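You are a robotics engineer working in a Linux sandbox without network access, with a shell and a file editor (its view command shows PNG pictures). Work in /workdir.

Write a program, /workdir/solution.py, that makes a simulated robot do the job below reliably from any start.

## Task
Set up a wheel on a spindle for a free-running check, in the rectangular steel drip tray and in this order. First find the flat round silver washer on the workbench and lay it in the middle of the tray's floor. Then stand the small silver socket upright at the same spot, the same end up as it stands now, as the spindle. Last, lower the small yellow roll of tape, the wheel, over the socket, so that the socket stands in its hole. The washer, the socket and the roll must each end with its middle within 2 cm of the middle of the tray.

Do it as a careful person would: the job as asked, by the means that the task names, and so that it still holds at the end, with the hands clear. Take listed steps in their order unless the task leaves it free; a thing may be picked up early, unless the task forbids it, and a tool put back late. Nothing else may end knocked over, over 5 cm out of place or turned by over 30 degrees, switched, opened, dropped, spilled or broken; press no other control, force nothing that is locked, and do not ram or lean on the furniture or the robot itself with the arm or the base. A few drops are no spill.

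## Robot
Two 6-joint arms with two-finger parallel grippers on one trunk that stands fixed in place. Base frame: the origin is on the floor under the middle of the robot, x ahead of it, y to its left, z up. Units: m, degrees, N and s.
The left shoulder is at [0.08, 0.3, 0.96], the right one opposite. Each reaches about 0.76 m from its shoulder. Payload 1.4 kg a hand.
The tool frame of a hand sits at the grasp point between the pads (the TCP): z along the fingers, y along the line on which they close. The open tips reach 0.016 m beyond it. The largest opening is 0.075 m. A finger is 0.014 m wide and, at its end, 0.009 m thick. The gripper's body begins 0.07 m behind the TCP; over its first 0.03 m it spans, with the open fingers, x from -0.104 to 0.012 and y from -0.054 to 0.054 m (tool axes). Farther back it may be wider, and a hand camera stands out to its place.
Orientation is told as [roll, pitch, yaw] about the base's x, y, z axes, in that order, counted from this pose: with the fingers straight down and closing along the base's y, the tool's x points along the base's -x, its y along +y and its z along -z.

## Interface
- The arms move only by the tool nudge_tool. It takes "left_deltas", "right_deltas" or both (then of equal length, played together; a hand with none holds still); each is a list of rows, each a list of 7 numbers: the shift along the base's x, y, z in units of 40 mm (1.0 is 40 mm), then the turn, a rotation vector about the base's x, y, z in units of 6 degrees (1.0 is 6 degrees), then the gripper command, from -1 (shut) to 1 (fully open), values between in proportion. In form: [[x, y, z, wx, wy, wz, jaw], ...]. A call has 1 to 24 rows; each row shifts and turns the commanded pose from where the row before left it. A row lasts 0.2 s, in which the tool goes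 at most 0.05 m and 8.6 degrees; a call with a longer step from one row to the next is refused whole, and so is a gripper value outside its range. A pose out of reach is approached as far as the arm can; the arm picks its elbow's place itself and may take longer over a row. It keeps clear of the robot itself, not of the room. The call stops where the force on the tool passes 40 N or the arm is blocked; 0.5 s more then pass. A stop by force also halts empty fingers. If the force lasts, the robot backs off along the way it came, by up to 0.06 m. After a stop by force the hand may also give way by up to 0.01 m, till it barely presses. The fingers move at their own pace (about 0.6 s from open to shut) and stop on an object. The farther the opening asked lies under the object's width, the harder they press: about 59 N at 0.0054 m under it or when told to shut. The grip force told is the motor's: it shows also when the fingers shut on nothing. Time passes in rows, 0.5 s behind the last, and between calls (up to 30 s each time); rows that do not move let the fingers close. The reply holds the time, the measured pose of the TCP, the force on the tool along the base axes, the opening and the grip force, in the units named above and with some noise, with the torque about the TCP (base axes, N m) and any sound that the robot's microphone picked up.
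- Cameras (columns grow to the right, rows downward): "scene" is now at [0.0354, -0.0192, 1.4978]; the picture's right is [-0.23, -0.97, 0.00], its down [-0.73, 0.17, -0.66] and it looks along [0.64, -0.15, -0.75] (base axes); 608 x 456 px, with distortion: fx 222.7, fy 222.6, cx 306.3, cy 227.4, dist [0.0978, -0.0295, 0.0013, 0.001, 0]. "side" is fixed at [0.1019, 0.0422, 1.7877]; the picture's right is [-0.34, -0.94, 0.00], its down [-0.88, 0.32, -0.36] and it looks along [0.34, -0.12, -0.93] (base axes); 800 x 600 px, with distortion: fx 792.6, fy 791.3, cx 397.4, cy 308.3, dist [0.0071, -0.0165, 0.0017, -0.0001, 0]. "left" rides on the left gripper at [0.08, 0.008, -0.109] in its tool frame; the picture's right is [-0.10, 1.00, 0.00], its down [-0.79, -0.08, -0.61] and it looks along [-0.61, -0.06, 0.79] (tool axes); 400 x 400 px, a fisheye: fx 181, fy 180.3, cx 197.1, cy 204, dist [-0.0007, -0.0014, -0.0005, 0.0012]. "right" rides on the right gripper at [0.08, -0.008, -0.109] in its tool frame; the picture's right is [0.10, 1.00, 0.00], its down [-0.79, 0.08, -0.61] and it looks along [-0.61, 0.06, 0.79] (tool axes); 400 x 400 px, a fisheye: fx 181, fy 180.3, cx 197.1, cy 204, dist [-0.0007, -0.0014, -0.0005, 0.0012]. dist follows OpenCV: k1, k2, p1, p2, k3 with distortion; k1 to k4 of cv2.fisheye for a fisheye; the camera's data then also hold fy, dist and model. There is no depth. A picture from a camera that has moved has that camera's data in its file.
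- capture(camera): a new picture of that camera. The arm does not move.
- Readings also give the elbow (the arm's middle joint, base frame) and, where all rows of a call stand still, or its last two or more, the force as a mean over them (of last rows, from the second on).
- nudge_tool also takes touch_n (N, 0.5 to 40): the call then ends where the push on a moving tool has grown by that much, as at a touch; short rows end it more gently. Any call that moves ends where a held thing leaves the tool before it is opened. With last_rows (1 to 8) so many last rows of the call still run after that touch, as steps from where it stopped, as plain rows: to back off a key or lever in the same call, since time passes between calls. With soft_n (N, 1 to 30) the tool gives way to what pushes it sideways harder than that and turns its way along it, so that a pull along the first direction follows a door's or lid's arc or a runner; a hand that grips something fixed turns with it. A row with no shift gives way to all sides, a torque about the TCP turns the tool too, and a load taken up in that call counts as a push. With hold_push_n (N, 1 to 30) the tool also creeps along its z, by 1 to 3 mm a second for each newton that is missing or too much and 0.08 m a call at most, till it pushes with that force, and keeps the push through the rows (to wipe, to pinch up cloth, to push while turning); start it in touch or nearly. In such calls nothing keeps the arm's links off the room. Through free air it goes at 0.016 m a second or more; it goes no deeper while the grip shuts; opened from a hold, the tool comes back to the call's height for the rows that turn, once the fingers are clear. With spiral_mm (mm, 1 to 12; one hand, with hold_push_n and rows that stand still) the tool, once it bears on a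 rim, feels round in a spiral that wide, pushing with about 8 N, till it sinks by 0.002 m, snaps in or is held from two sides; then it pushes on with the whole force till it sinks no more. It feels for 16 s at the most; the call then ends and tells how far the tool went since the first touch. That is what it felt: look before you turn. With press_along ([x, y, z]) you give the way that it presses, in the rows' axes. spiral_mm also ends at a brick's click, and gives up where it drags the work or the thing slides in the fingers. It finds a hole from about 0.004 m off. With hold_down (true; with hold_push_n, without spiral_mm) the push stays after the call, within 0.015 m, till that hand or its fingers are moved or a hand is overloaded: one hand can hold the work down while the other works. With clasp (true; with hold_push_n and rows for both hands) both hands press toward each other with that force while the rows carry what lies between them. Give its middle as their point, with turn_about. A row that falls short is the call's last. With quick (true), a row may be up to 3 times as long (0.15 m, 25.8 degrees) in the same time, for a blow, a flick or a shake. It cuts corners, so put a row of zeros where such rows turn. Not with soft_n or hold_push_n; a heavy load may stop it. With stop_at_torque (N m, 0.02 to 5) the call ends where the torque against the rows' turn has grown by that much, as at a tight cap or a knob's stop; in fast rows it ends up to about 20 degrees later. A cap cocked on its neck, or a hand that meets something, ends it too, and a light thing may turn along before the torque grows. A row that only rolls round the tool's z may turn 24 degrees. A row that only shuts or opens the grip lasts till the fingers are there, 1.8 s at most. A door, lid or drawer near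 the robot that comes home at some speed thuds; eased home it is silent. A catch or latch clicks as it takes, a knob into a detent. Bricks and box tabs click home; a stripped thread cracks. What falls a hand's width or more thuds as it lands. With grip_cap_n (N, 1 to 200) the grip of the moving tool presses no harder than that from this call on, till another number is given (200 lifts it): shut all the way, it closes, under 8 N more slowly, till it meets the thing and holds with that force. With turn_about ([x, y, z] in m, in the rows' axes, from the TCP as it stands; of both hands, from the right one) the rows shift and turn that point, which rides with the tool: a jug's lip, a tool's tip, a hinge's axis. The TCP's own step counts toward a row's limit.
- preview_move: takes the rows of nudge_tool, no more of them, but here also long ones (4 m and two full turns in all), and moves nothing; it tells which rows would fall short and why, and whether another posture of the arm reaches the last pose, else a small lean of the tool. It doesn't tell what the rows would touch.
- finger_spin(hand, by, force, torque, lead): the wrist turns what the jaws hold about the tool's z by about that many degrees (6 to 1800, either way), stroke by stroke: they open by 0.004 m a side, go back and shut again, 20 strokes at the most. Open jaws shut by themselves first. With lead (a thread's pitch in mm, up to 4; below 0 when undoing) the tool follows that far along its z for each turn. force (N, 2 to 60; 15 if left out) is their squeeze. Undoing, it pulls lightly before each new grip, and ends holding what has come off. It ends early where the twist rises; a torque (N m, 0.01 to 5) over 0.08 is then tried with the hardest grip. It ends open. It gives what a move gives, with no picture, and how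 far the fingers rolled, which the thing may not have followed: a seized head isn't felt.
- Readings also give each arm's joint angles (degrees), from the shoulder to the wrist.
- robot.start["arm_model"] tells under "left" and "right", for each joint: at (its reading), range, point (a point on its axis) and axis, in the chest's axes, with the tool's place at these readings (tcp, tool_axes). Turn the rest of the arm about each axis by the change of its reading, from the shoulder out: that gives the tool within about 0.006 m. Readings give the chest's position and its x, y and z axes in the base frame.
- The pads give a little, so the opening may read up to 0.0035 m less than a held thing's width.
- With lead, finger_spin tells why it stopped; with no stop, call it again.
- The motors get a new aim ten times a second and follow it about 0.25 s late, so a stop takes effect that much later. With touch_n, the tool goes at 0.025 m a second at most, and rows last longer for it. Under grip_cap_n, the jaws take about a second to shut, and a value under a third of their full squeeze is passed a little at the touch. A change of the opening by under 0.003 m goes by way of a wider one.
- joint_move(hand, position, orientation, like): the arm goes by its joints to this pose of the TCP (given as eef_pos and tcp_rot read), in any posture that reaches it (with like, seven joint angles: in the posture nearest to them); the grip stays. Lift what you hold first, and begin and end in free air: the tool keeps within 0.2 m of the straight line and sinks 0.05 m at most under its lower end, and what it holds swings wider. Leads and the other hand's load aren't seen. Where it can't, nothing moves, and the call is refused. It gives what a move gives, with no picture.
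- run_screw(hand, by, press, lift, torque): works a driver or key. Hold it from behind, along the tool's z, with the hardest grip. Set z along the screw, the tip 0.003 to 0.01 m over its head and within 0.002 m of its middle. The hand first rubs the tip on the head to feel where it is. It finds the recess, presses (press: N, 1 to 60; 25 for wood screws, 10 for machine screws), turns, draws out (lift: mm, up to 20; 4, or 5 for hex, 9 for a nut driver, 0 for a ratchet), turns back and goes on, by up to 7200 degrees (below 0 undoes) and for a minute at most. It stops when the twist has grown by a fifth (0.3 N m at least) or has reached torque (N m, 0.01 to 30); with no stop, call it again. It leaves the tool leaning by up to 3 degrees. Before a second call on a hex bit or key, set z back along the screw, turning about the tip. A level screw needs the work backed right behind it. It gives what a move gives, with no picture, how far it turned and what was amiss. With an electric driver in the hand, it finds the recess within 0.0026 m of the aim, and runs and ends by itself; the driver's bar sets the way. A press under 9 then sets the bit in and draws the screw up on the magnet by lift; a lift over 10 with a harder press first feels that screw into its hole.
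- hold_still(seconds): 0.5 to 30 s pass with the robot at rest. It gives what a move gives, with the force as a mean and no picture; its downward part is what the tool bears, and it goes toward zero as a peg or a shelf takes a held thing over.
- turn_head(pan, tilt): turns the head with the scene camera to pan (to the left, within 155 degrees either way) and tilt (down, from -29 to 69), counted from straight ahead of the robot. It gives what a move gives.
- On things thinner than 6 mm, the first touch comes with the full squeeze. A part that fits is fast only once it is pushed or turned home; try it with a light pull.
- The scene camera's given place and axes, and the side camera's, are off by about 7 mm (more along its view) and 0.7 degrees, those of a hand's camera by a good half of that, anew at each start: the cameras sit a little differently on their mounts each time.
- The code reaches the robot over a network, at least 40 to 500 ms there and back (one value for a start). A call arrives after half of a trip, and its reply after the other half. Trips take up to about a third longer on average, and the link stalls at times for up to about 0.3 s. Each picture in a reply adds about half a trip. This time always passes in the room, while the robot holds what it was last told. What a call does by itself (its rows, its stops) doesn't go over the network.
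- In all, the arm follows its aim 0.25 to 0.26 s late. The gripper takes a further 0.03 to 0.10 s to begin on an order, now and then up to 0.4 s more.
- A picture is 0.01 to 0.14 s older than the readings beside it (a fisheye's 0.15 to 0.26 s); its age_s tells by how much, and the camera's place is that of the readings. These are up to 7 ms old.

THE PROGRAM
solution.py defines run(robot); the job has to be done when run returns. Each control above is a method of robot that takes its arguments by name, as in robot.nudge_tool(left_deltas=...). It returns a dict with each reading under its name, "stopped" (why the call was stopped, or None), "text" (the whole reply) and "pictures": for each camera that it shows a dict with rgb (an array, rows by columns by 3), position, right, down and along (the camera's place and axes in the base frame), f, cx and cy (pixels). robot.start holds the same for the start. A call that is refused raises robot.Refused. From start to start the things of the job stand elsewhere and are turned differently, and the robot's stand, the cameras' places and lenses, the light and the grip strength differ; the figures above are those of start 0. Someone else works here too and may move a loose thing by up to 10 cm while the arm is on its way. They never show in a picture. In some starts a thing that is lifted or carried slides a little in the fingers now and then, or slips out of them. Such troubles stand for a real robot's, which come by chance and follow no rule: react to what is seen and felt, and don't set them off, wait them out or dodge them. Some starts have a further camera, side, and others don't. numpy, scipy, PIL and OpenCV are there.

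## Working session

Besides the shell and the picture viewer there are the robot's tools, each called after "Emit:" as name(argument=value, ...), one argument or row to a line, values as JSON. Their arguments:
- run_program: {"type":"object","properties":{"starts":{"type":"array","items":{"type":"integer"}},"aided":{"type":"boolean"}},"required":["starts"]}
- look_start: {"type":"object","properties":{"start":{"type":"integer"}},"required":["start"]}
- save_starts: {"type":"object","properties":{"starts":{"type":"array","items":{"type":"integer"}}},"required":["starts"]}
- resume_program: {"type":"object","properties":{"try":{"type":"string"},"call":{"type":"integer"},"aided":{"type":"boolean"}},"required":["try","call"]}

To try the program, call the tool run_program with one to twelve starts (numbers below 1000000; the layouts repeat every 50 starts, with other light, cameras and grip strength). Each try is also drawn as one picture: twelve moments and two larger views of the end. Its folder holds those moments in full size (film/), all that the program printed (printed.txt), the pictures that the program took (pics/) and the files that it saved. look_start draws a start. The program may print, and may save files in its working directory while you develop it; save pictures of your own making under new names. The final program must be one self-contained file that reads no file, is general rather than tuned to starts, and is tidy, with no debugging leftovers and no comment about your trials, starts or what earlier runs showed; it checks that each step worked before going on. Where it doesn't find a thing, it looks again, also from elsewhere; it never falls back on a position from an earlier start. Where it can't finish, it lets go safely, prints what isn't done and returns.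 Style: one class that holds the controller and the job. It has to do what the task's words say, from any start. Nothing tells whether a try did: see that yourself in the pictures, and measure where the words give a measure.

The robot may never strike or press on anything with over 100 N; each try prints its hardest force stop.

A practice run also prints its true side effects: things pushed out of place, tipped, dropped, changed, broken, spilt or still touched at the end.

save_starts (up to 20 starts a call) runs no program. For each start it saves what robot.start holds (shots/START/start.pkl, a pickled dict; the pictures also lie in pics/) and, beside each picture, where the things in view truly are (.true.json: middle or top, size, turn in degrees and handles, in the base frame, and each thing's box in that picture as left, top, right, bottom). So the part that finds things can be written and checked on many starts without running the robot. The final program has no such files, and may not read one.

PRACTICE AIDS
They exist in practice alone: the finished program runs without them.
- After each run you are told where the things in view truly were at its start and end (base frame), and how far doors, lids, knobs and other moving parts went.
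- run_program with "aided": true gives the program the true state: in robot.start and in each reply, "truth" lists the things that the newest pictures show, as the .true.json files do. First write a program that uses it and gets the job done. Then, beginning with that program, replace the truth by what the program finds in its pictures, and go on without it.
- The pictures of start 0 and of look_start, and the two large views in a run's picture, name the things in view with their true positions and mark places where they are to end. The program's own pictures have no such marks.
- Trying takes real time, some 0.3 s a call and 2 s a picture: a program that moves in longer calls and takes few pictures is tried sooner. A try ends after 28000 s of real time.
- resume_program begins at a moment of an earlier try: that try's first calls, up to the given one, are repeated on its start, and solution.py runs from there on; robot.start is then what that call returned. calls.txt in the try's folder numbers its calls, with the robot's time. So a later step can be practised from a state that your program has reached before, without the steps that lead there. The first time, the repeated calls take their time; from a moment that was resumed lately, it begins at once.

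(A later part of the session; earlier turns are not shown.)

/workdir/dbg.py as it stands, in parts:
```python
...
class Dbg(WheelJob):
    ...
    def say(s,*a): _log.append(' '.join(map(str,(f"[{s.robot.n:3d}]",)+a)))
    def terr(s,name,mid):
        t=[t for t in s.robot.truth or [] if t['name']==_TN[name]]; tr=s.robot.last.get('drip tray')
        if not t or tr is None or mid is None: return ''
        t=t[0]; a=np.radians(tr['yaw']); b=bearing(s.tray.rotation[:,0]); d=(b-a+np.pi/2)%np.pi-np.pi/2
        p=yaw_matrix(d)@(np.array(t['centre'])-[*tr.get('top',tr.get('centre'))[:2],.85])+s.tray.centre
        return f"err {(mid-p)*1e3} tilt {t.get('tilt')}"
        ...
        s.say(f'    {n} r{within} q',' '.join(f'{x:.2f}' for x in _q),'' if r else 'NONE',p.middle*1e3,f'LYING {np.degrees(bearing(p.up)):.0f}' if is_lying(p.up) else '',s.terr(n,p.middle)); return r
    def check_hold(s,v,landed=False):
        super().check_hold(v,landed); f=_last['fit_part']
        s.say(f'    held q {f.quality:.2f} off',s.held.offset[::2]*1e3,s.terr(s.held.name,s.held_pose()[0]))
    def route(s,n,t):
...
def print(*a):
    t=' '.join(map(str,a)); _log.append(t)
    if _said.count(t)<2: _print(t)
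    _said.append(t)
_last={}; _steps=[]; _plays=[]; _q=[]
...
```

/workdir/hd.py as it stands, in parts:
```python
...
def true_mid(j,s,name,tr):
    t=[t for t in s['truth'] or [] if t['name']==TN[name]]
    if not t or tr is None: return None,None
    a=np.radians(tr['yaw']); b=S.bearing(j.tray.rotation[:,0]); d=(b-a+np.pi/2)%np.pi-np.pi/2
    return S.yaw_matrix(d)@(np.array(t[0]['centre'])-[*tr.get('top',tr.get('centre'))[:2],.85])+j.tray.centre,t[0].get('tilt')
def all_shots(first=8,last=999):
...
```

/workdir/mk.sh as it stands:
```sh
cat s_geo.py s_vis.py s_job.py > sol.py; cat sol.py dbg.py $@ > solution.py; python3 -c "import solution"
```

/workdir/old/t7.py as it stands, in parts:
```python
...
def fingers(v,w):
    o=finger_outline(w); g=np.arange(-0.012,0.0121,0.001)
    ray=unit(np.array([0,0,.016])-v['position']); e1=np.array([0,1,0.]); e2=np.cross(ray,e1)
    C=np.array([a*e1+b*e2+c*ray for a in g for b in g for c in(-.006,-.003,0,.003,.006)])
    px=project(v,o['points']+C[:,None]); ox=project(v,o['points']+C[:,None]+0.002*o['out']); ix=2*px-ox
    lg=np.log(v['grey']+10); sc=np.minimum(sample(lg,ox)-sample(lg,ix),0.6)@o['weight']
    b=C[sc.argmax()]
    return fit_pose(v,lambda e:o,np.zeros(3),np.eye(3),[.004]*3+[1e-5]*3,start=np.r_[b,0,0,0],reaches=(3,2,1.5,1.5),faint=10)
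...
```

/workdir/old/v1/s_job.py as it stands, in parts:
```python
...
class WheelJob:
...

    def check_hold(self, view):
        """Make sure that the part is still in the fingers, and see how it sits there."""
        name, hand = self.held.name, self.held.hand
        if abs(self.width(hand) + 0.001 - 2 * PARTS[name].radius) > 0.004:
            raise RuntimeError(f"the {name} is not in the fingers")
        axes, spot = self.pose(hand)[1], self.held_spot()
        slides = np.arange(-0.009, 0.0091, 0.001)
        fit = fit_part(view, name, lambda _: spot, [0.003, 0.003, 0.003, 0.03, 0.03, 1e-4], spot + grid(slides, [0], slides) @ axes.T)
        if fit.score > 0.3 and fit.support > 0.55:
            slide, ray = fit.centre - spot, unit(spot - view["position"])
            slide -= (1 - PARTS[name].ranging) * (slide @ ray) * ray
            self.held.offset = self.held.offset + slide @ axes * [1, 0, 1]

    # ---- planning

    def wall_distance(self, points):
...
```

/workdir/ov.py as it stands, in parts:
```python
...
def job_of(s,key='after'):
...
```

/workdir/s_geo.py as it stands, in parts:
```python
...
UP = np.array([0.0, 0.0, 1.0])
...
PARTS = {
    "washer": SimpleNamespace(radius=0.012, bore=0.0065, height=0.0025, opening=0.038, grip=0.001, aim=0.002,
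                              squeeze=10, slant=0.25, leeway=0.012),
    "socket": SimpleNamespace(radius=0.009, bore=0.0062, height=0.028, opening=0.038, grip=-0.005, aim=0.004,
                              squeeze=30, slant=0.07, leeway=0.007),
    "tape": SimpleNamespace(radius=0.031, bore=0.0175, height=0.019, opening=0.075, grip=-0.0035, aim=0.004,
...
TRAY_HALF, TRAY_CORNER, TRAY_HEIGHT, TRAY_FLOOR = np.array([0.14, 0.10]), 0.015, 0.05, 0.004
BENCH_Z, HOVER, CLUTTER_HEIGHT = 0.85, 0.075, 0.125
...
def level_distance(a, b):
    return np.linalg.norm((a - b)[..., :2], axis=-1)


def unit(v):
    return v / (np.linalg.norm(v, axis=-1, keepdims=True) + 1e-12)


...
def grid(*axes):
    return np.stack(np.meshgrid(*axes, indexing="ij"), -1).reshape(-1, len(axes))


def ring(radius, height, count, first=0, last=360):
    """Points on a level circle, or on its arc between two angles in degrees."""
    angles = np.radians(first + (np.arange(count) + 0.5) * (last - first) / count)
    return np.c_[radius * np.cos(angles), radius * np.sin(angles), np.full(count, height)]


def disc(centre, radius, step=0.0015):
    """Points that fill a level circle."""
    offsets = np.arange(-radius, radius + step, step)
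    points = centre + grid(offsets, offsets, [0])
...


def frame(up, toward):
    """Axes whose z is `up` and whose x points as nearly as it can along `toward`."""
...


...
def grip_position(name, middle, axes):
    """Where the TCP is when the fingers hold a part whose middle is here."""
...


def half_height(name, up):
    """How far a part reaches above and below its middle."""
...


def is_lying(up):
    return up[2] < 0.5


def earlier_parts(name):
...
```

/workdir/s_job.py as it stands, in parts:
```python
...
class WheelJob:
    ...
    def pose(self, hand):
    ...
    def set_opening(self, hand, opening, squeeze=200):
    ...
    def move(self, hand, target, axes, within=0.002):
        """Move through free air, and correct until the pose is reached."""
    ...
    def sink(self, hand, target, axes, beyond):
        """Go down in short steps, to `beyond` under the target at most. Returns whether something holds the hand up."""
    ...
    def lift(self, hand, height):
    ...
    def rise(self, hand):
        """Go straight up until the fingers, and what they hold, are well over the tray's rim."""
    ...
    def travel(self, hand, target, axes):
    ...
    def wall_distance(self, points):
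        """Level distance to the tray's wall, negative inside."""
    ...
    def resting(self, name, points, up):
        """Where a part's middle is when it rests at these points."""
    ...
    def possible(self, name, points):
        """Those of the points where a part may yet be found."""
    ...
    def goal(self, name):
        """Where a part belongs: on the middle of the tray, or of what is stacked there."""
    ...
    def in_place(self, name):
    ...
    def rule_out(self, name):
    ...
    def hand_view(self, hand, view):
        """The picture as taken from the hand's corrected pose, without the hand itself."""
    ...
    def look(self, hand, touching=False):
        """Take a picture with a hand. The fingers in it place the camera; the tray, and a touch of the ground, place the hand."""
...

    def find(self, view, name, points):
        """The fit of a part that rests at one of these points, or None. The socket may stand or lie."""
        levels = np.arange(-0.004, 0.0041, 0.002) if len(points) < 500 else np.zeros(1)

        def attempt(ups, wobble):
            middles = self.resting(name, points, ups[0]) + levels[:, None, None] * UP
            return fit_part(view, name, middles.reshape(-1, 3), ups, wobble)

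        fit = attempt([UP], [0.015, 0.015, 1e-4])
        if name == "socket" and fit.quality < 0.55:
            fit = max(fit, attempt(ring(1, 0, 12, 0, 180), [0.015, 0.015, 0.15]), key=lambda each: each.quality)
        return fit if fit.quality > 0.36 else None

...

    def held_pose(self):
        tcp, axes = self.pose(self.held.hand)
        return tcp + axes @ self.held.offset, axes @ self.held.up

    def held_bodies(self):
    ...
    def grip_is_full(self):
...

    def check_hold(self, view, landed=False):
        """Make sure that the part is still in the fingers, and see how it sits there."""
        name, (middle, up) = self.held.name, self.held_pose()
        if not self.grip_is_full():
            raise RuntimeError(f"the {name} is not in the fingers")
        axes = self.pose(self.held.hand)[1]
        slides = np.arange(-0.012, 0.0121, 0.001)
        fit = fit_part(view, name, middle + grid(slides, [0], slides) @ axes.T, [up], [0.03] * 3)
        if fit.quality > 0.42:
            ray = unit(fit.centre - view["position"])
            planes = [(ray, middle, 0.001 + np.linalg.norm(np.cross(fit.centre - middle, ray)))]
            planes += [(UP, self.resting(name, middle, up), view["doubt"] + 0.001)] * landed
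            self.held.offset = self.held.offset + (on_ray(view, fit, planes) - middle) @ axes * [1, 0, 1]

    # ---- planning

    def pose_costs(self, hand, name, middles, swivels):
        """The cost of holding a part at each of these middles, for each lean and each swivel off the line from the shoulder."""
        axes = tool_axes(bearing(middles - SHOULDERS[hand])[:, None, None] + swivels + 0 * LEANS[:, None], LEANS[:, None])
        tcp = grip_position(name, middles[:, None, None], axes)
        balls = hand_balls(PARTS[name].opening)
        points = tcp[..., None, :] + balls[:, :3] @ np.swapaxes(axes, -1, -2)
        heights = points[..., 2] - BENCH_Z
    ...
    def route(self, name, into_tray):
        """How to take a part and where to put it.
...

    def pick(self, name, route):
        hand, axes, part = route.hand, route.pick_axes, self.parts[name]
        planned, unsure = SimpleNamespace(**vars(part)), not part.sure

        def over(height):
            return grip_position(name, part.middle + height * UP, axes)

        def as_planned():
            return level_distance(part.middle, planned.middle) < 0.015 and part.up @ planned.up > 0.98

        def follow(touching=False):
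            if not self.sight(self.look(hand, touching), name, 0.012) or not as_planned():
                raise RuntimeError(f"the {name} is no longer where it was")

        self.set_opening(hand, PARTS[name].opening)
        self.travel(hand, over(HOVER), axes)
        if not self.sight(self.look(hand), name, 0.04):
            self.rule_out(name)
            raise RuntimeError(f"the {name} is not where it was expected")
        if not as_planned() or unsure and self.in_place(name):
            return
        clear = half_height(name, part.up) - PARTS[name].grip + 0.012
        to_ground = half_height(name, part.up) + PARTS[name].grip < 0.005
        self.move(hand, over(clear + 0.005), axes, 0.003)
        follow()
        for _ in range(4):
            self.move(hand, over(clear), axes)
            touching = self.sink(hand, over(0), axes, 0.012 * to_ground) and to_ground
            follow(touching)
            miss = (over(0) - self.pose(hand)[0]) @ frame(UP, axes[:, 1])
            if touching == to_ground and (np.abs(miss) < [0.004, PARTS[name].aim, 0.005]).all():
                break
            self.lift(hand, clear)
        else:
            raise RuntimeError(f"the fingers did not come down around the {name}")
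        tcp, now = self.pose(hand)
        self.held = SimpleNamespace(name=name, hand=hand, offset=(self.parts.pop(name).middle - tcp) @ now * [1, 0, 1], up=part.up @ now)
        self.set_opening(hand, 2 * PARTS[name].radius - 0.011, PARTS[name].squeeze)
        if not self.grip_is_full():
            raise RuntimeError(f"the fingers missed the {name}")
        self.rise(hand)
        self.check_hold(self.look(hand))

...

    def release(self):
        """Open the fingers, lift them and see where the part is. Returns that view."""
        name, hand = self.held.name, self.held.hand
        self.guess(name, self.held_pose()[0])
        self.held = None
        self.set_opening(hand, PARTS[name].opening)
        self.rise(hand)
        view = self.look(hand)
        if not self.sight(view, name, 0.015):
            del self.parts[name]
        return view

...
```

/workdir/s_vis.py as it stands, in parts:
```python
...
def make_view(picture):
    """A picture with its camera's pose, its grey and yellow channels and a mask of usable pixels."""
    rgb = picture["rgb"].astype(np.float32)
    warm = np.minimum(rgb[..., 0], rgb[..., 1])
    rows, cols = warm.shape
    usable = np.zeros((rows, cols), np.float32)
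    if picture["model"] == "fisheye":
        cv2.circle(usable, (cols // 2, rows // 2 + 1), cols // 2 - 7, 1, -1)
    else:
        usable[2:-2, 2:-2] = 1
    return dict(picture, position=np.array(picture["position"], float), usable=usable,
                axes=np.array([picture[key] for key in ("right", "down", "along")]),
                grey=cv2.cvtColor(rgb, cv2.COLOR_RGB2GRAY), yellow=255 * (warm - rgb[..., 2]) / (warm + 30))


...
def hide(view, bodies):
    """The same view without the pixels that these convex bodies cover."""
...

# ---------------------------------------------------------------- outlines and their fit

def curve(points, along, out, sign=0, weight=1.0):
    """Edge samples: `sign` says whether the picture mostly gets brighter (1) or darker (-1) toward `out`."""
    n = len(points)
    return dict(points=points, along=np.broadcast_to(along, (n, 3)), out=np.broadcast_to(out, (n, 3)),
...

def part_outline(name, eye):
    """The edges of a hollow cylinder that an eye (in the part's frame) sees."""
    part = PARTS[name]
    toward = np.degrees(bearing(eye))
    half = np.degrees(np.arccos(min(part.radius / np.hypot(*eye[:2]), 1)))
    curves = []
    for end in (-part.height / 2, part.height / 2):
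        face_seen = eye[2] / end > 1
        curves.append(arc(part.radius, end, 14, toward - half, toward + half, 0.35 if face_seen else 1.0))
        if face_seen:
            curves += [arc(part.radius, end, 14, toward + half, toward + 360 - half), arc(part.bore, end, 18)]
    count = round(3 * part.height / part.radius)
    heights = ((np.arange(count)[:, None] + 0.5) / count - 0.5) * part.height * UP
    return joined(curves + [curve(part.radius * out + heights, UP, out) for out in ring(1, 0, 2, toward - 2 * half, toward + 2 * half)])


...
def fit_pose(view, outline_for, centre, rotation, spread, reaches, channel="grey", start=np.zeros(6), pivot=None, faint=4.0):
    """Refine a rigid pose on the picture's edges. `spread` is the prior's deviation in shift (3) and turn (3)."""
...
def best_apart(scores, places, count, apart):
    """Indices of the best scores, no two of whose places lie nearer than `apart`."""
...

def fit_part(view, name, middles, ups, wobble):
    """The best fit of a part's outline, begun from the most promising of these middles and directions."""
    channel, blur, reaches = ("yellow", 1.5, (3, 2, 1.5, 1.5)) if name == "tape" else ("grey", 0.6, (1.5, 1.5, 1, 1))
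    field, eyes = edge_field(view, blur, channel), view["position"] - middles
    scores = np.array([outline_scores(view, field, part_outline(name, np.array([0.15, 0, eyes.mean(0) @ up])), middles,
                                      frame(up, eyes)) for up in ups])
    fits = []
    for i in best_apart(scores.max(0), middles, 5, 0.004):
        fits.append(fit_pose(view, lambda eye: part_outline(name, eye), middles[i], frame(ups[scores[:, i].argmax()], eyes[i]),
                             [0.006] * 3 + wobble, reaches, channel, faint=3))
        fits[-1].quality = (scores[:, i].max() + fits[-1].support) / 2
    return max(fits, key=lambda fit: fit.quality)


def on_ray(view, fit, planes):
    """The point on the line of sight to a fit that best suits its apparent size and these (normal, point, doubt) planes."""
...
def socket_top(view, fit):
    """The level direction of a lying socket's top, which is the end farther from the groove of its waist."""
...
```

View /workdir/v/a.png

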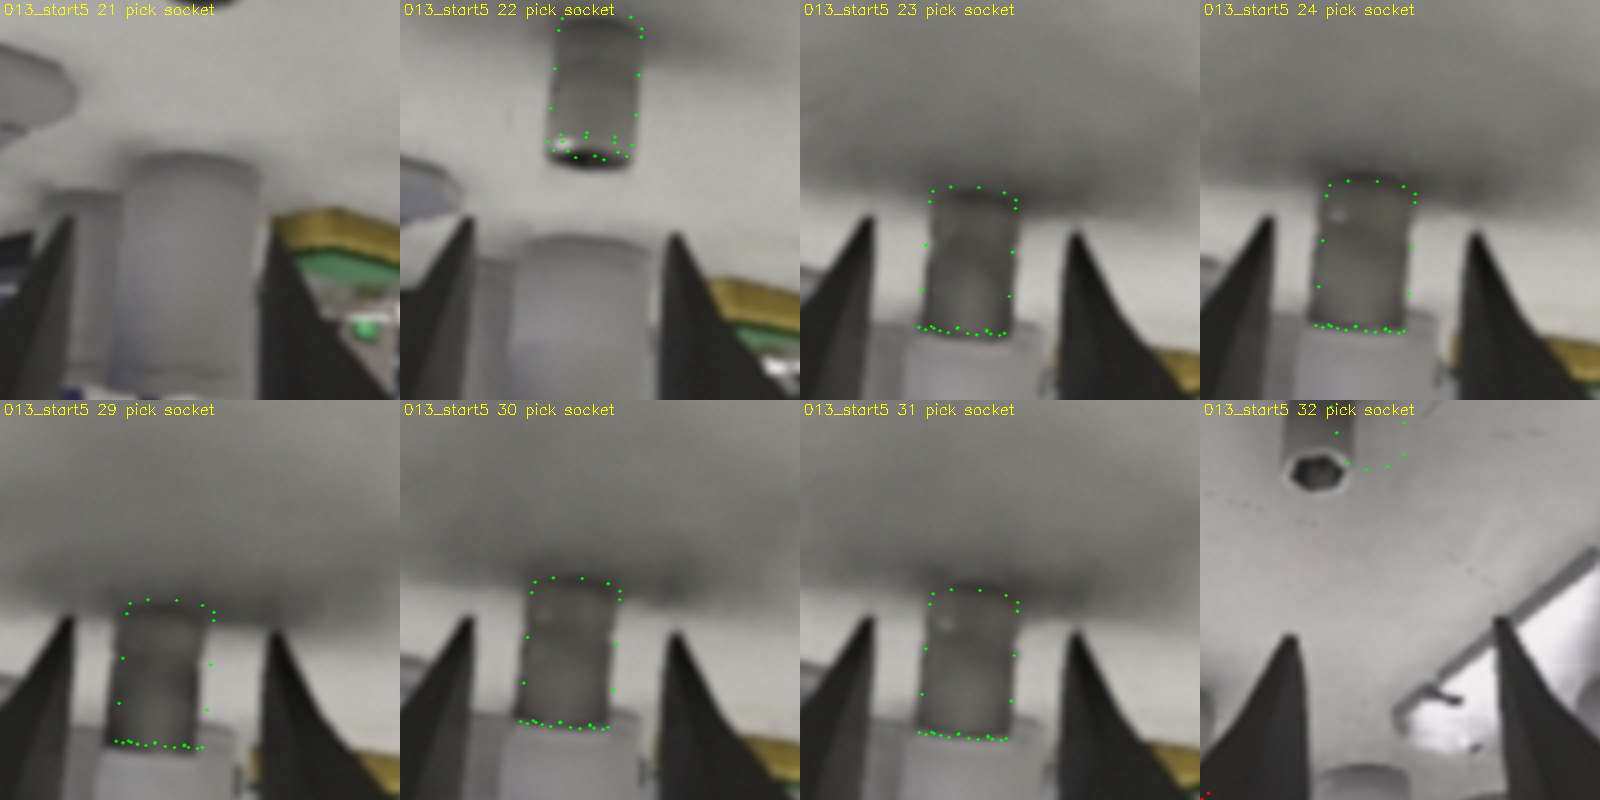

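```bash
cd /workdir && python3 - <<'E'
s=open('s_job.py').read()
def cut(a,b,new):
    global s
    i=s.index(a); j=s.index(b,i); s=s[:i]+new+s[j:]
cut("    def find(self","    def held_pose",'''    def wall_hides(self, view, name, middle):
        line = np.linspace(view["position"], middle - PARTS[name].height / 4 * UP, 80)
        return ((np.abs(self.wall_distance(line)) < 0.005) & (line[:, 2] < BENCH_Z + TRAY_HEIGHT)).any()

    def find(self, view, name, points, attitudes):
        """The fit of a part that rests at one of these points, or None. The first attitude is the likeliest."""
        levels = np.arange(-0.006, 0.0061, 0.002) if len(points) < 500 else np.zeros(1)
        best = None
        for ups in attitudes:
            middles = self.resting(name, points, ups[0]) + levels[:, None, None] * UP
            fit = fit_part(view, name, middles.reshape(-1, 3), ups)
            if best is None or fit.quality > best.quality + 0.03:
                best = fit
            if best.quality > 0.55:
                break
        return best if best.quality > 0.36 else None

    def sight(self, view, name, within):
        """Look for a part within that distance of where it is expected, and then farther off. Returns whether it is seen."""
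        part, view = self.parts[name], hide(view, self.held_bodies())
        attitudes = [UPRIGHT, LEANING, LYING] if name == "socket" else [UPRIGHT]
        fit = (self.find(view, name, disc(part.middle, within), attitudes)
               or self.find(view, name, self.possible(name, disc(part.middle, 0.13)), attitudes))
        if fit:
            part.up = socket_top(view, fit) if is_lying(fit.rotation[:, 2]) else UP
            part.middle = on_ray(view, fit, [(UP, self.resting(name, fit.centre, part.up), view["doubt"])])
            part.sight_line = unit(view["position"] - fit.centre), fit.centre
            part.sure = True
        return fit is not None

    def follow(self, view, name):
        """Measure a part anew, crossing this line of sight with the one along which it was sighted. Returns whether it is still there."""
        part, view = self.parts[name], hide(view, self.held_bodies())
        if self.wall_hides(view, name, part.middle):
            return True
        fit = self.find(view, name, disc(part.middle, 0.012), [part.up[None]])
        if fit:
            line, point = part.sight_line
            part.middle = on_ray(view, fit, [(UP, self.resting(name, fit.centre, part.up), view["doubt"]),
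                                             (frame(line, UP)[:, 0], point, 0.002)])
        return fit is not None

''')
cut("    def check_hold","    # ---- planning",'''    def check_hold(self, view):
        """Make sure that the part is still in the fingers. The roll has to pass over the socket, so see how it sits there."""
        held, (tcp, axes) = self.held, self.pose(self.held.hand)
        if not self.grip_is_full():
            raise RuntimeError(f"the {held.name} is not in the fingers")
        gripped = tcp + axes @ held.gripped
        if held.name == "tape" and not self.wall_hides(view, held.name, gripped):
            slides = np.arange(-0.014, 0.0141, 0.002)
            fit = fit_part(view, held.name, gripped + grid(slides, [0], slides) @ axes.T, [axes @ held.up])
            if fit.quality > 0.42:
                ray = unit(fit.centre - view["position"])
                doubt = 0.002 + np.linalg.norm(np.cross(fit.centre - gripped, ray))
                held.offset = (on_ray(view, fit, [(ray, gripped, doubt)]) - tcp) @ axes * [1, 0, 1]

''')
cut("    def pick(self","    def release",'''    def pick(self, name, route):
        hand, axes, part = route.hand, route.pick_axes, self.parts[name]
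        planned = SimpleNamespace(**vars(part))

        def over(height):
            return grip_position(name, part.middle + height * UP, axes)

        def measure(touching=False):
            if not self.follow(self.look(hand, touching), name):
                raise RuntimeError(f"the {name} is no longer where it was")

        self.set_opening(hand, PARTS[name].opening)
        self.travel(hand, over(HOVER), axes)
        if not self.sight(self.look(hand), name, 0.04):
            self.rule_out(name)
            raise RuntimeError(f"the {name} is not where it was expected")
        if level_distance(part.middle, planned.middle) > 0.018 or part.up @ planned.up < 0.98 or self.in_place(name) and not planned.sure:
            return
        clear = half_height(name, part.up) - PARTS[name].grip + 0.012
        to_ground = half_height(name, part.up) + PARTS[name].grip < 0.005
        self.move(hand, over(clear + 0.005), axes, 0.003)
        measure()
        for _ in range(4):
            self.move(hand, over(clear), axes)
            touching = self.sink(hand, over(0), axes, 0.012 * to_ground) and to_ground
            measure(touching)
            miss = (over(0) - self.pose(hand)[0]) @ frame(UP, axes[:, 1])
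            if touching == to_ground and (np.abs(miss) < [0.005, PARTS[name].aim, 0.005]).all():
                break
            self.lift(hand, clear)
        else:
            raise RuntimeError(f"the fingers did not come down around the {name}")
        tcp, now = self.pose(hand)
        offset = (self.parts.pop(name).middle - tcp) @ now * [1, 0, 1]
        self.held = SimpleNamespace(name=name, hand=hand, gripped=offset, offset=offset, up=part.up @ now)
        self.set_opening(hand, 2 * PARTS[name].radius - 0.011, PARTS[name].squeeze)
        if not self.grip_is_full():
            raise RuntimeError(f"the fingers missed the {name}")
        self.rise(hand)
        self.check_hold(self.look(hand))

    def put(self, route):
        name, hand, axes, place = self.held.name, route.hand, route.put_axes, route.place
        below = earlier_parts(name) if route.into_tray else []

        def over(height):
            return self.resting(name, place, axes @ self.held.up) + height * UP - axes @ self.held.offset

        def miss():
            return self.held_pose()[0] - self.resting(name, place, axes @ self.held.up)

        self.travel(hand, over(HOVER), axes)
        view = self.look(hand)
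        self.check_hold(view)
        if route.into_tray:
            if not view["tray_seen"]:
                self.survey_due = True
                raise RuntimeError("the tray is not where it was")
            if below and self.sight(view, below[-1], 0.015) and not self.in_place(below[-1]):
                raise RuntimeError(f"the {below[-1]} has left its place")
            place = self.goal(name)
        clear = 0.018 + PARTS["socket"].height * ("socket" in below)
        self.move(hand, over(clear), axes, 0.003)
        self.check_hold(self.look(hand))
        for allowed in (0.004, 0.005, 0.007):
            self.move(hand, over(clear), axes)
            if not self.sink(hand, over(0), axes, 0.014) or miss()[2] > 0.016:
                raise RuntimeError(f"the {name} did not come down on its place")
            if np.hypot(*miss()[:2]) < max(allowed, PARTS[name].leeway / 2) or not route.into_tray:
                break
            clear = miss()[2] + 0.01
            self.lift(hand, 0.01)
        else:
            raise RuntimeError(f"the {name} keeps coming down off its place")
        view = self.release()
        if "socket" in below and not self.follow(view, "socket"):
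            self.parts["socket"].sure = False

''')
open('s_job.py','w').write(s)
v=open('s_vis.py').read()
v=v.replace("def fit_part(view, name, middles, ups, wobble):","def fit_part(view, name, middles, ups):")
v=v.replace("""    fits = []
    for i in best_apart(scores.max(0), middles, 5, 0.004):
        fits.append(fit_pose(view, lambda eye: part_outline(name, eye), middles[i], frame(ups[scores[:, i].argmax()], eyes[i]),
                             [0.006] * 3 + wobble, reaches, channel, faint=3))""","""    fits, spread = [], [0.006] * 3 + [0.02, 0.02, 0.15 if is_lying(ups[0]) else 0.02]
    for i in best_apart(scores.max(0), middles, 5, 0.004):
        fits.append(fit_pose(view, lambda eye: part_outline(name, eye), middles[i], frame(ups[scores[:, i].argmax()], eyes[i]),
                             spread, reaches, channel, faint=3))""")
v=v.replace("def part_outline(name, eye):","def part_outline(name, eye):")
v=v.replace("# ---------------------------------------------------------------- outlines and their fit\n","""# ---------------------------------------------------------------- outlines and their fit

UPRIGHT, LEANING, LYING = UP[None], unit(ring(0.22, 1, 6)), ring(1, 0, 12, 0, 180)

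""")
open('s_vis.py','w').write(v)
g=open('s_geo.py').read()
g=g.replace("grip=-0.005, aim=0.004","grip=-0.005, aim=0.005").replace("grip=0.001, aim=0.002","grip=0.001, aim=0.0025")
open('s_geo.py','w').write(g)
d=open('dbg.py').read()
d=d.replace("""    def check_hold(s,v,landed=False):
        super().check_hold(v,landed); f=_last['fit_part']
        s.say(f'    held q {f.quality:.2f} off',""","""    def follow(s,v,n):
        _q.clear(); r=super().follow(v,n); p=s.parts[n]
        s.say(f'    {n} follow q',' '.join(f'{x:.2f}' for x in _q),'' if r else 'NONE',p.middle*1e3,s.terr(n,p.middle)); return r
    def check_hold(s,v):
        _q.clear(); super().check_hold(v)
        s.say(f'    held q',' '.join(f'{x:.2f}' for x in _q),'off',""")
open('dbg.py','w').write(d)
E
sh mk.sh
cat > rs.py <<'E'
# size-only and fused range errors for sightings, offline
import sys; from hd import *
rows={}
for k,i,s,tr in all_shots(8,13):
    j=job_of(s)
    if j.held or not s['tag'].startswith('pick'): continue
    name=s['tag'].split()[1]
    m,tilt=true_mid(j,s,name,tr)
    if m is None or tilt>3 or name!='socket' or name not in j.parts: continue
    v=j.hand_view(s['cam'],S.make_view(s['pic']))
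    if j.wall_hides(v,name,m): continue
    f=j.find(v,name,S.disc(m,0.015),[S.UPRIGHT])
    if not f: print(k,i,'none'); continue
    ray=S.unit(f.centre-v['position']); d=f.centre-m
    print(k,i,f"q {f.quality:.2f} dist {np.linalg.norm(f.centre-v['position'])*1e3:.0f} elev {np.degrees(np.arcsin(-ray[2])):.0f} doubt {s.get('doubt')} along {d@ray*1e3:.1f} up {d@S.frame(ray,S.UP)[:,0]*1e3:.1f}")
E
time python3 rs.py | head -70
```

```text
008_start0 11 q 0.74 dist 178 elev 41 doubt None along -3.6 up -1.1
008_start0 12 q 0.70 dist 156 elev 26 doubt None along -0.2 up -0.4
008_start0 13 q 0.71 dist 144 elev 15 doubt None along -1.0 up 0.2
008_start10 18 q 0.62 dist 188 elev 50 doubt None along -4.2 up 0.6
008_start10 19 q 0.78 dist 159 elev 40 doubt None along -4.2 up 0.1
008_start10 20 q 0.61 dist 136 elev 29 doubt None along -7.4 up -0.9
008_start15 14 q 0.68 dist 184 elev 43 doubt None along -1.8 up 5.8
008_start15 15 q 0.65 dist 157 elev 32 doubt None along 1.4 up 5.8
008_start15 16 q 0.54 dist 141 elev 20 doubt None along 2.5 up 5.1
008_start15 17 q 0.59 dist 130 elev 21 doubt None along 2.3 up 5.4
008_start19 13 q 0.63 dist 190 elev 52 doubt None along -5.6 up 1.7
008_start19 14 q 0.73 dist 161 elev 41 doubt None along -0.2 up 1.5
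008_start19 15 q 0.58 dist 137 elev 31 doubt None along -1.3 up 0.5
009_start1 14 q 0.63 dist 195 elev 55 doubt None along -1.2 up -0.4
009_start1 15 q 0.60 dist 152 elev 47 doubt None along -3.0 up -0.8
009_start1 16 q 0.50 dist 127 elev 34 doubt None along -3.4 up -1.2
009_start1 22 q 0.71 dist 196 elev 47 doubt None along 1.9 up 2.1
009_start1 23 q 0.67 dist 165 elev 39 doubt None along 2.0 up 1.9
009_start1 24 q 0.54 dist 147 elev 28 doubt None along 3.2 up 1.5
009_start3 13 q 0.77 dist 175 elev 41 doubt None along -1.9 up -0.3
009_start3 14 q 0.65 dist 153 elev 29 doubt None along -2.6 up -0.2
009_start3 15 q 0.64 dist 139 elev 16 doubt None along -1.0 up -0.0
009_start7 13 q 0.57 dist 180 elev 45 doubt None along -2.6 up -2.8
009_start7 14 q 0.53 dist 158 elev 34 doubt None along -1.5 up -1.9
009_start7 15 q 0.57 dist 141 elev 20 doubt None along -4.7 up -1.4
013_start2 22 q 0.69 dist 187 elev 42 doubt 0.001 along -10.8 up -2.2
013_start2 23 q 0.62 dist 157 elev 29 doubt 0.001 along -12.4 up -2.3
013_start2 24 q 0.62 dist 146 elev 18 doubt 0.004 along -9.6 up -1.1
013_start2 47 q 0.41 dist 354 elev 25 doubt 0.001 along 2.6 up 2.4
013_start2 50 none
013_start2 51 none
013_start2 53 none
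013_start2 55 none
013_start2 57 q 0.46 dist 368 elev 35 doubt 0.001 along 15.3 up 2.1
013_start4 11 q 0.76 dist 177 elev 34 doubt 0.004 along -1.6 up -3.9
013_start4 12 q 0.69 dist 157 elev 21 doubt 0.004 along -3.5 up -3.2
013_start4 13 q 0.55 dist 162 elev 8 doubt 0.004 along 10.9 up -1.3
013_start5 21 q 0.74 dist 175 elev 34 doubt 0.004 along 2.4 up 5.0
013_start5 22 q 0.75 dist 151 elev 22 doubt 0.004 along 1.1 up 6.0
013_start5 23 q 0.69 dist 143 elev 9 doubt 0.004 along -0.7 up 6.0
013_start5 24 q 0.68 dist 135 elev 9 doubt 0.004 along -0.8 up 6.6
013_start5 26 q 0.72 dist 185 elev 49 doubt 0.001 along -6.4 up 0.4
013_start5 27 q 0.73 dist 178 elev 33 doubt 0.004 along 3.8 up 5.5
013_start5 28 q 0.75 dist 150 elev 22 doubt 0.004 along 1.4 up 5.8
013_start5 29 q 0.77 dist 141 elev 7 doubt 0.004 along -0.2 up 5.5
013_start5 30 q 0.70 dist 140 elev 9 doubt 0.004 along -1.1 up 5.9
013_start5 31 q 0.67 dist 138 elev 9 doubt 0.004 along 0.2 up 6.5
013_start5 32 q 0.69 dist 193 elev 47 doubt 0.001 along -3.9 up 1.4
013_start5 33 q 0.70 dist 171 elev 32 doubt 0.004 along -2.7 up 6.1
013_start5 34 q 0.73 dist 148 elev 20 doubt 0.004 along 1.2 up 6.5
013_start5 35 q 0.66 dist 139 elev 9 doubt 0.004 along -0.9 up 5.7
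013_start5 36 q 0.62 dist 136 elev 10 doubt 0.004 along -1.2 up 6.1
013_start5 37 q 0.67 dist 131 elev 10 doubt 0.004 along -1.2 up 5.9
013_start5 38 q 0.70 dist 166 elev 39 doubt 0.004 along 1.2 up 5.1
013_start5 39 q 0.74 dist 151 elev 20 doubt 0.004 along 1.3 up 6.9
013_start5 40 q 0.72 dist 141 elev 8 doubt 0.004 along -0.1 up 5.9
013_start5 41 q 0.71 dist 136 elev 9 doubt 0.004 along -1.0 up 6.1
013_start5 42 q 0.68 dist 131 elev 10 doubt 0.004 along -1.1 up 6.2
013_start6 11 q 0.72 dist 177 elev 41 doubt 0.001 along 1.8 up 2.7
013_start6 12 q 0.62 dist 149 elev 31 doubt 0.004 along 0.3 up 2.0
013_start6 13 q 0.59 dist 138 elev 17 doubt 0.004 along 2.4 up 1.0
013_start6 19 q 0.77 dist 181 elev 40 doubt 0.001 along -0.9 up 1.2
013_start6 20 q 0.72 dist 158 elev 31 doubt 0.001 along 3.0 up 1.8
013_start6 21 q 0.58 dist 140 elev 18 doubt 0.004 along -0.1 up 2.2
real	0m11.035s
user	0m9.920s
sys	0m1.324s
```

Emit:
run_program(
  starts=[2,4,5,8,9,11],
  aided=true,
)

```text
start 2: the program ran to its end; ended at 190 s after 123 calls; force stops 0; side effects: none; picture: runs/014_start2/film.png
truly, at the start (base frame, m): washer middle [0.6, -0.287, 0.851], turned -121.0 degrees; drip tray top [0.501, -0.073, 0.854], turned 87.0 degrees; socket middle [0.574, 0.247, 0.864], turned 62.0 degrees; insulating tape middle [0.464, 0.253, 0.859], turned -93.0 degrees; drip tray middle [0.501, -0.073, 0.875], turned 87.0 degrees; filter bowl middle [0.69, 0.325, 0.91], turned -90.0 degrees; scouring pad middle [0.695, -0.305, 0.855]; sponge middle [0.69, 0.47, 0.866]; metal sleeve middle [0.69, -0.085, 0.905], turned -78.0 degrees; metal sleeve middle [0.75, -0.175, 0.905], turned -88.0 degrees; filter bowl middle [0.8, 0.34, 0.91], turned -90.0 degrees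; filter housing middle [0.755, 0.115, 0.995], turned -86.0 degrees; dust cap middle [0.72, -0.58, 0.858], turned -90.0 degrees
truly, at the end (base frame, m): washer middle [0.507, -0.075, 0.855], turned -119.0 degrees; drip tray top [0.501, -0.073, 0.854], turned 87.0 degrees; socket middle [0.504, -0.072, 0.871], turned 68.0 degrees; insulating tape middle [0.506, -0.073, 0.863], turned -99.0 degrees
truly, parts that move: sander trigger turns from 0 (shut) to 6 (open) degrees: -0 at the start, -0 to -0 on the way, -0 at the end; tare key slides from 0 (shut) to 2 (open) mm: -0 at the start, -0 to -0 on the way, -0 at the end
The wheel is on its spindle.

start 4: the program ran to its end; ended at 367 s after 232 calls; force stops 0; side effects: none; picture: runs/014_start4/film.png
truly, at the start (base frame, m): washer middle [0.51, -0.314, 0.851], turned -176.0 degrees; drip tray top [0.506, -0.12, 0.854], turned 90.0 degrees; socket middle [0.599, 0.285, 0.864], turned 64.0 degrees; insulating tape middle [0.452, 0.258, 0.859], turned -27.0 degrees; drip tray middle [0.506, -0.12, 0.875], turned 90.0 degrees; filter bowl middle [0.69, 0.325, 0.91], turned -90.0 degrees; sponge middle [0.69, 0.47, 0.866]; scouring pad middle [0.695, -0.305, 0.855]; filter bowl middle [0.8, 0.34, 0.91], turned -90.0 degrees; filter housing middle [0.755, 0.115, 0.995], turned -86.0 degrees; metal sleeve middle [0.69, -0.085, 0.905], turned -78.0 degrees
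truly, at the end (base frame, m): washer middle [0.504, -0.121, 0.855], turned 176.0 degrees; drip tray top [0.506, -0.12, 0.854], turned 90.0 degrees; socket middle [0.507, -0.12, 0.871], turned 84.0 degrees; insulating tape middle [0.508, -0.119, 0.863], turned -23.0 degrees
truly, parts that move: sander trigger turns from 0 (shut) to 6 (open) degrees: -0 at the start, -0 to -0 on the way, -0 at the end; tare key slides from 0 (shut) to 2 (open) mm: -0 at the start, -0 to -0 on the way, -0 at the end
The wheel is on its spindle.

start 5: the program ran to its end; ended at 228 s after 158 calls; force stops 0; side effects: none; picture: runs/014_start5/film.png
truly, at the start (base frame, m): washer middle [0.38, -0.388, 0.851], turned -68.0 degrees; drip tray top [0.469, -0.197, 0.854], turned 91.0 degrees; socket middle [0.525, 0.116, 0.864], turned 41.0 degrees; insulating tape middle [0.42, 0.202, 0.859], turned -89.0 degrees; filter bowl middle [0.69, 0.275, 0.91], turned -90.0 degrees; sponge middle [0.69, 0.42, 0.866]; filter bowl middle [0.8, 0.29, 0.91], turned -90.0 degrees; drip tray middle [0.469, -0.197, 0.875], turned 91.0 degrees; filter housing middle [0.755, 0.065, 0.995], turned -86.0 degrees; dust cap middle [0.72, -0.63, 0.858], turned -90.0 degrees; steel parts dish middle [0.75, 0.56, 0.871], turned -90.0 degrees
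truly, at the end (base frame, m): washer middle [0.472, -0.197, 0.855], turned -61.0 degrees; drip tray top [0.469, -0.197, 0.854], turned 91.0 degrees; socket middle [0.477, -0.197, 0.871], turned 4.0 degrees; insulating tape middle [0.477, -0.198, 0.863], turned -141.0 degrees
Setback: the right arm stopped in row 5 (right hand): the held thing left the tool; the commanded pose is now the measured one.
The wheel is on its spindle.

start 8: the program ran to its end; ended at 370 s after 126 calls; force stops 0; side effects: none; picture: runs/014_start8/film.png
truly, at the start (base frame, m): washer middle [0.565, -0.204, 0.851], turned -72.0 degrees; drip tray top [0.594, 0.043, 0.854], turned -97.0 degrees; socket middle [0.748, 0.291, 0.864], turned -19.0 degrees; insulating tape middle [0.554, 0.27, 0.859], turned -22.0 degrees; drip tray middle [0.594, 0.043, 0.875], turned -97.0 degrees
truly, at the end (base frame, m): washer middle [0.598, 0.043, 0.855], turned -73.0 degrees; drip tray top [0.594, 0.043, 0.854], turned -97.0 degrees; socket middle [0.748, 0.291, 0.864], turned -19.0 degrees; insulating tape middle [0.554, 0.27, 0.859], turned -22.0 degrees
truly, parts that move: sander trigger turns from 0 (shut) to 6 (open) degrees: -0 at the start, -0 to -0 on the way, -0 at the end
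Setback: there is no way to move the socket from where it seems to be.
Setback: there is no way to move the socket from where it seems to be.
Setback: the socket is not where it was expected.
Setback: the socket is not where it was expected.
Not done. Not in place: socket, tape.

start 9: the program ran to its end; ended at 158 s after 109 calls; force stops 0; side effects: none; picture: runs/014_start9/film.png
truly, at the start (base frame, m): washer middle [0.508, -0.281, 0.851], turned 129.0 degrees; drip tray top [0.49, -0.05, 0.854], turned -90.0 degrees; socket middle [0.524, 0.143, 0.864], turned -3.0 degrees; insulating tape middle [0.416, 0.152, 0.859], turned 40.0 degrees; filter bowl middle [0.69, 0.325, 0.91], turned -90.0 degrees; sponge middle [0.69, 0.47, 0.866]; drip tray middle [0.49, -0.05, 0.875], turned -90.0 degrees; dust cap middle [0.72, -0.58, 0.858], turned -90.0 degrees; filter housing middle [0.755, 0.115, 0.995], turned -86.0 degrees; filter bowl middle [0.8, 0.34, 0.91], turned -90.0 degrees; scouring pad middle [0.695, -0.305, 0.855]
truly, at the end (base frame, m): washer middle [0.492, -0.05, 0.855], turned 155.0 degrees; drip tray top [0.49, -0.05, 0.854], turned -90.0 degrees; socket middle [0.49, -0.051, 0.871], turned -5.0 degrees; insulating tape middle [0.494, -0.052, 0.863], turned 62.0 degrees
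truly, parts that move: sander trigger turns from 0 (shut) to 6 (open) degrees: -0 at the start, -0 to -0 on the way, -0 at the end
The wheel is on its spindle.

start 11: the program ran to its end; ended at 168 s after 96 calls; force stops 0; side effects: none; picture: runs/014_start11/film.png
truly, at the start (base frame, m): washer middle [0.414, -0.282, 0.851], turned -112.0 degrees; drip tray top [0.48, -0.068, 0.854], turned 81.0 degrees; socket middle [0.578, 0.218, 0.864], turned -170.0 degrees; insulating tape middle [0.425, 0.287, 0.859], turned -168.0 degrees; dust cap middle [0.72, -0.58, 0.858], turned -90.0 degrees; filter bowl middle [0.69, 0.325, 0.91], turned -90.0 degrees; scouring pad middle [0.695, -0.305, 0.855]; drip tray middle [0.48, -0.068, 0.875], turned 81.0 degrees; sponge middle [0.69, 0.47, 0.866]
truly, at the end (base frame, m): washer middle [0.484, -0.07, 0.855], turned -86.0 degrees; drip tray top [0.48, -0.068, 0.854], turned 81.0 degrees; socket middle [0.486, -0.071, 0.871], turned 177.0 degrees; insulating tape middle [0.486, -0.071, 0.863], turned 175.0 degrees
Setback: the right arm stopped in row 4 (right hand): the held thing left the tool; the commanded pose is now the measured one.
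The wheel is on its spindle.
```

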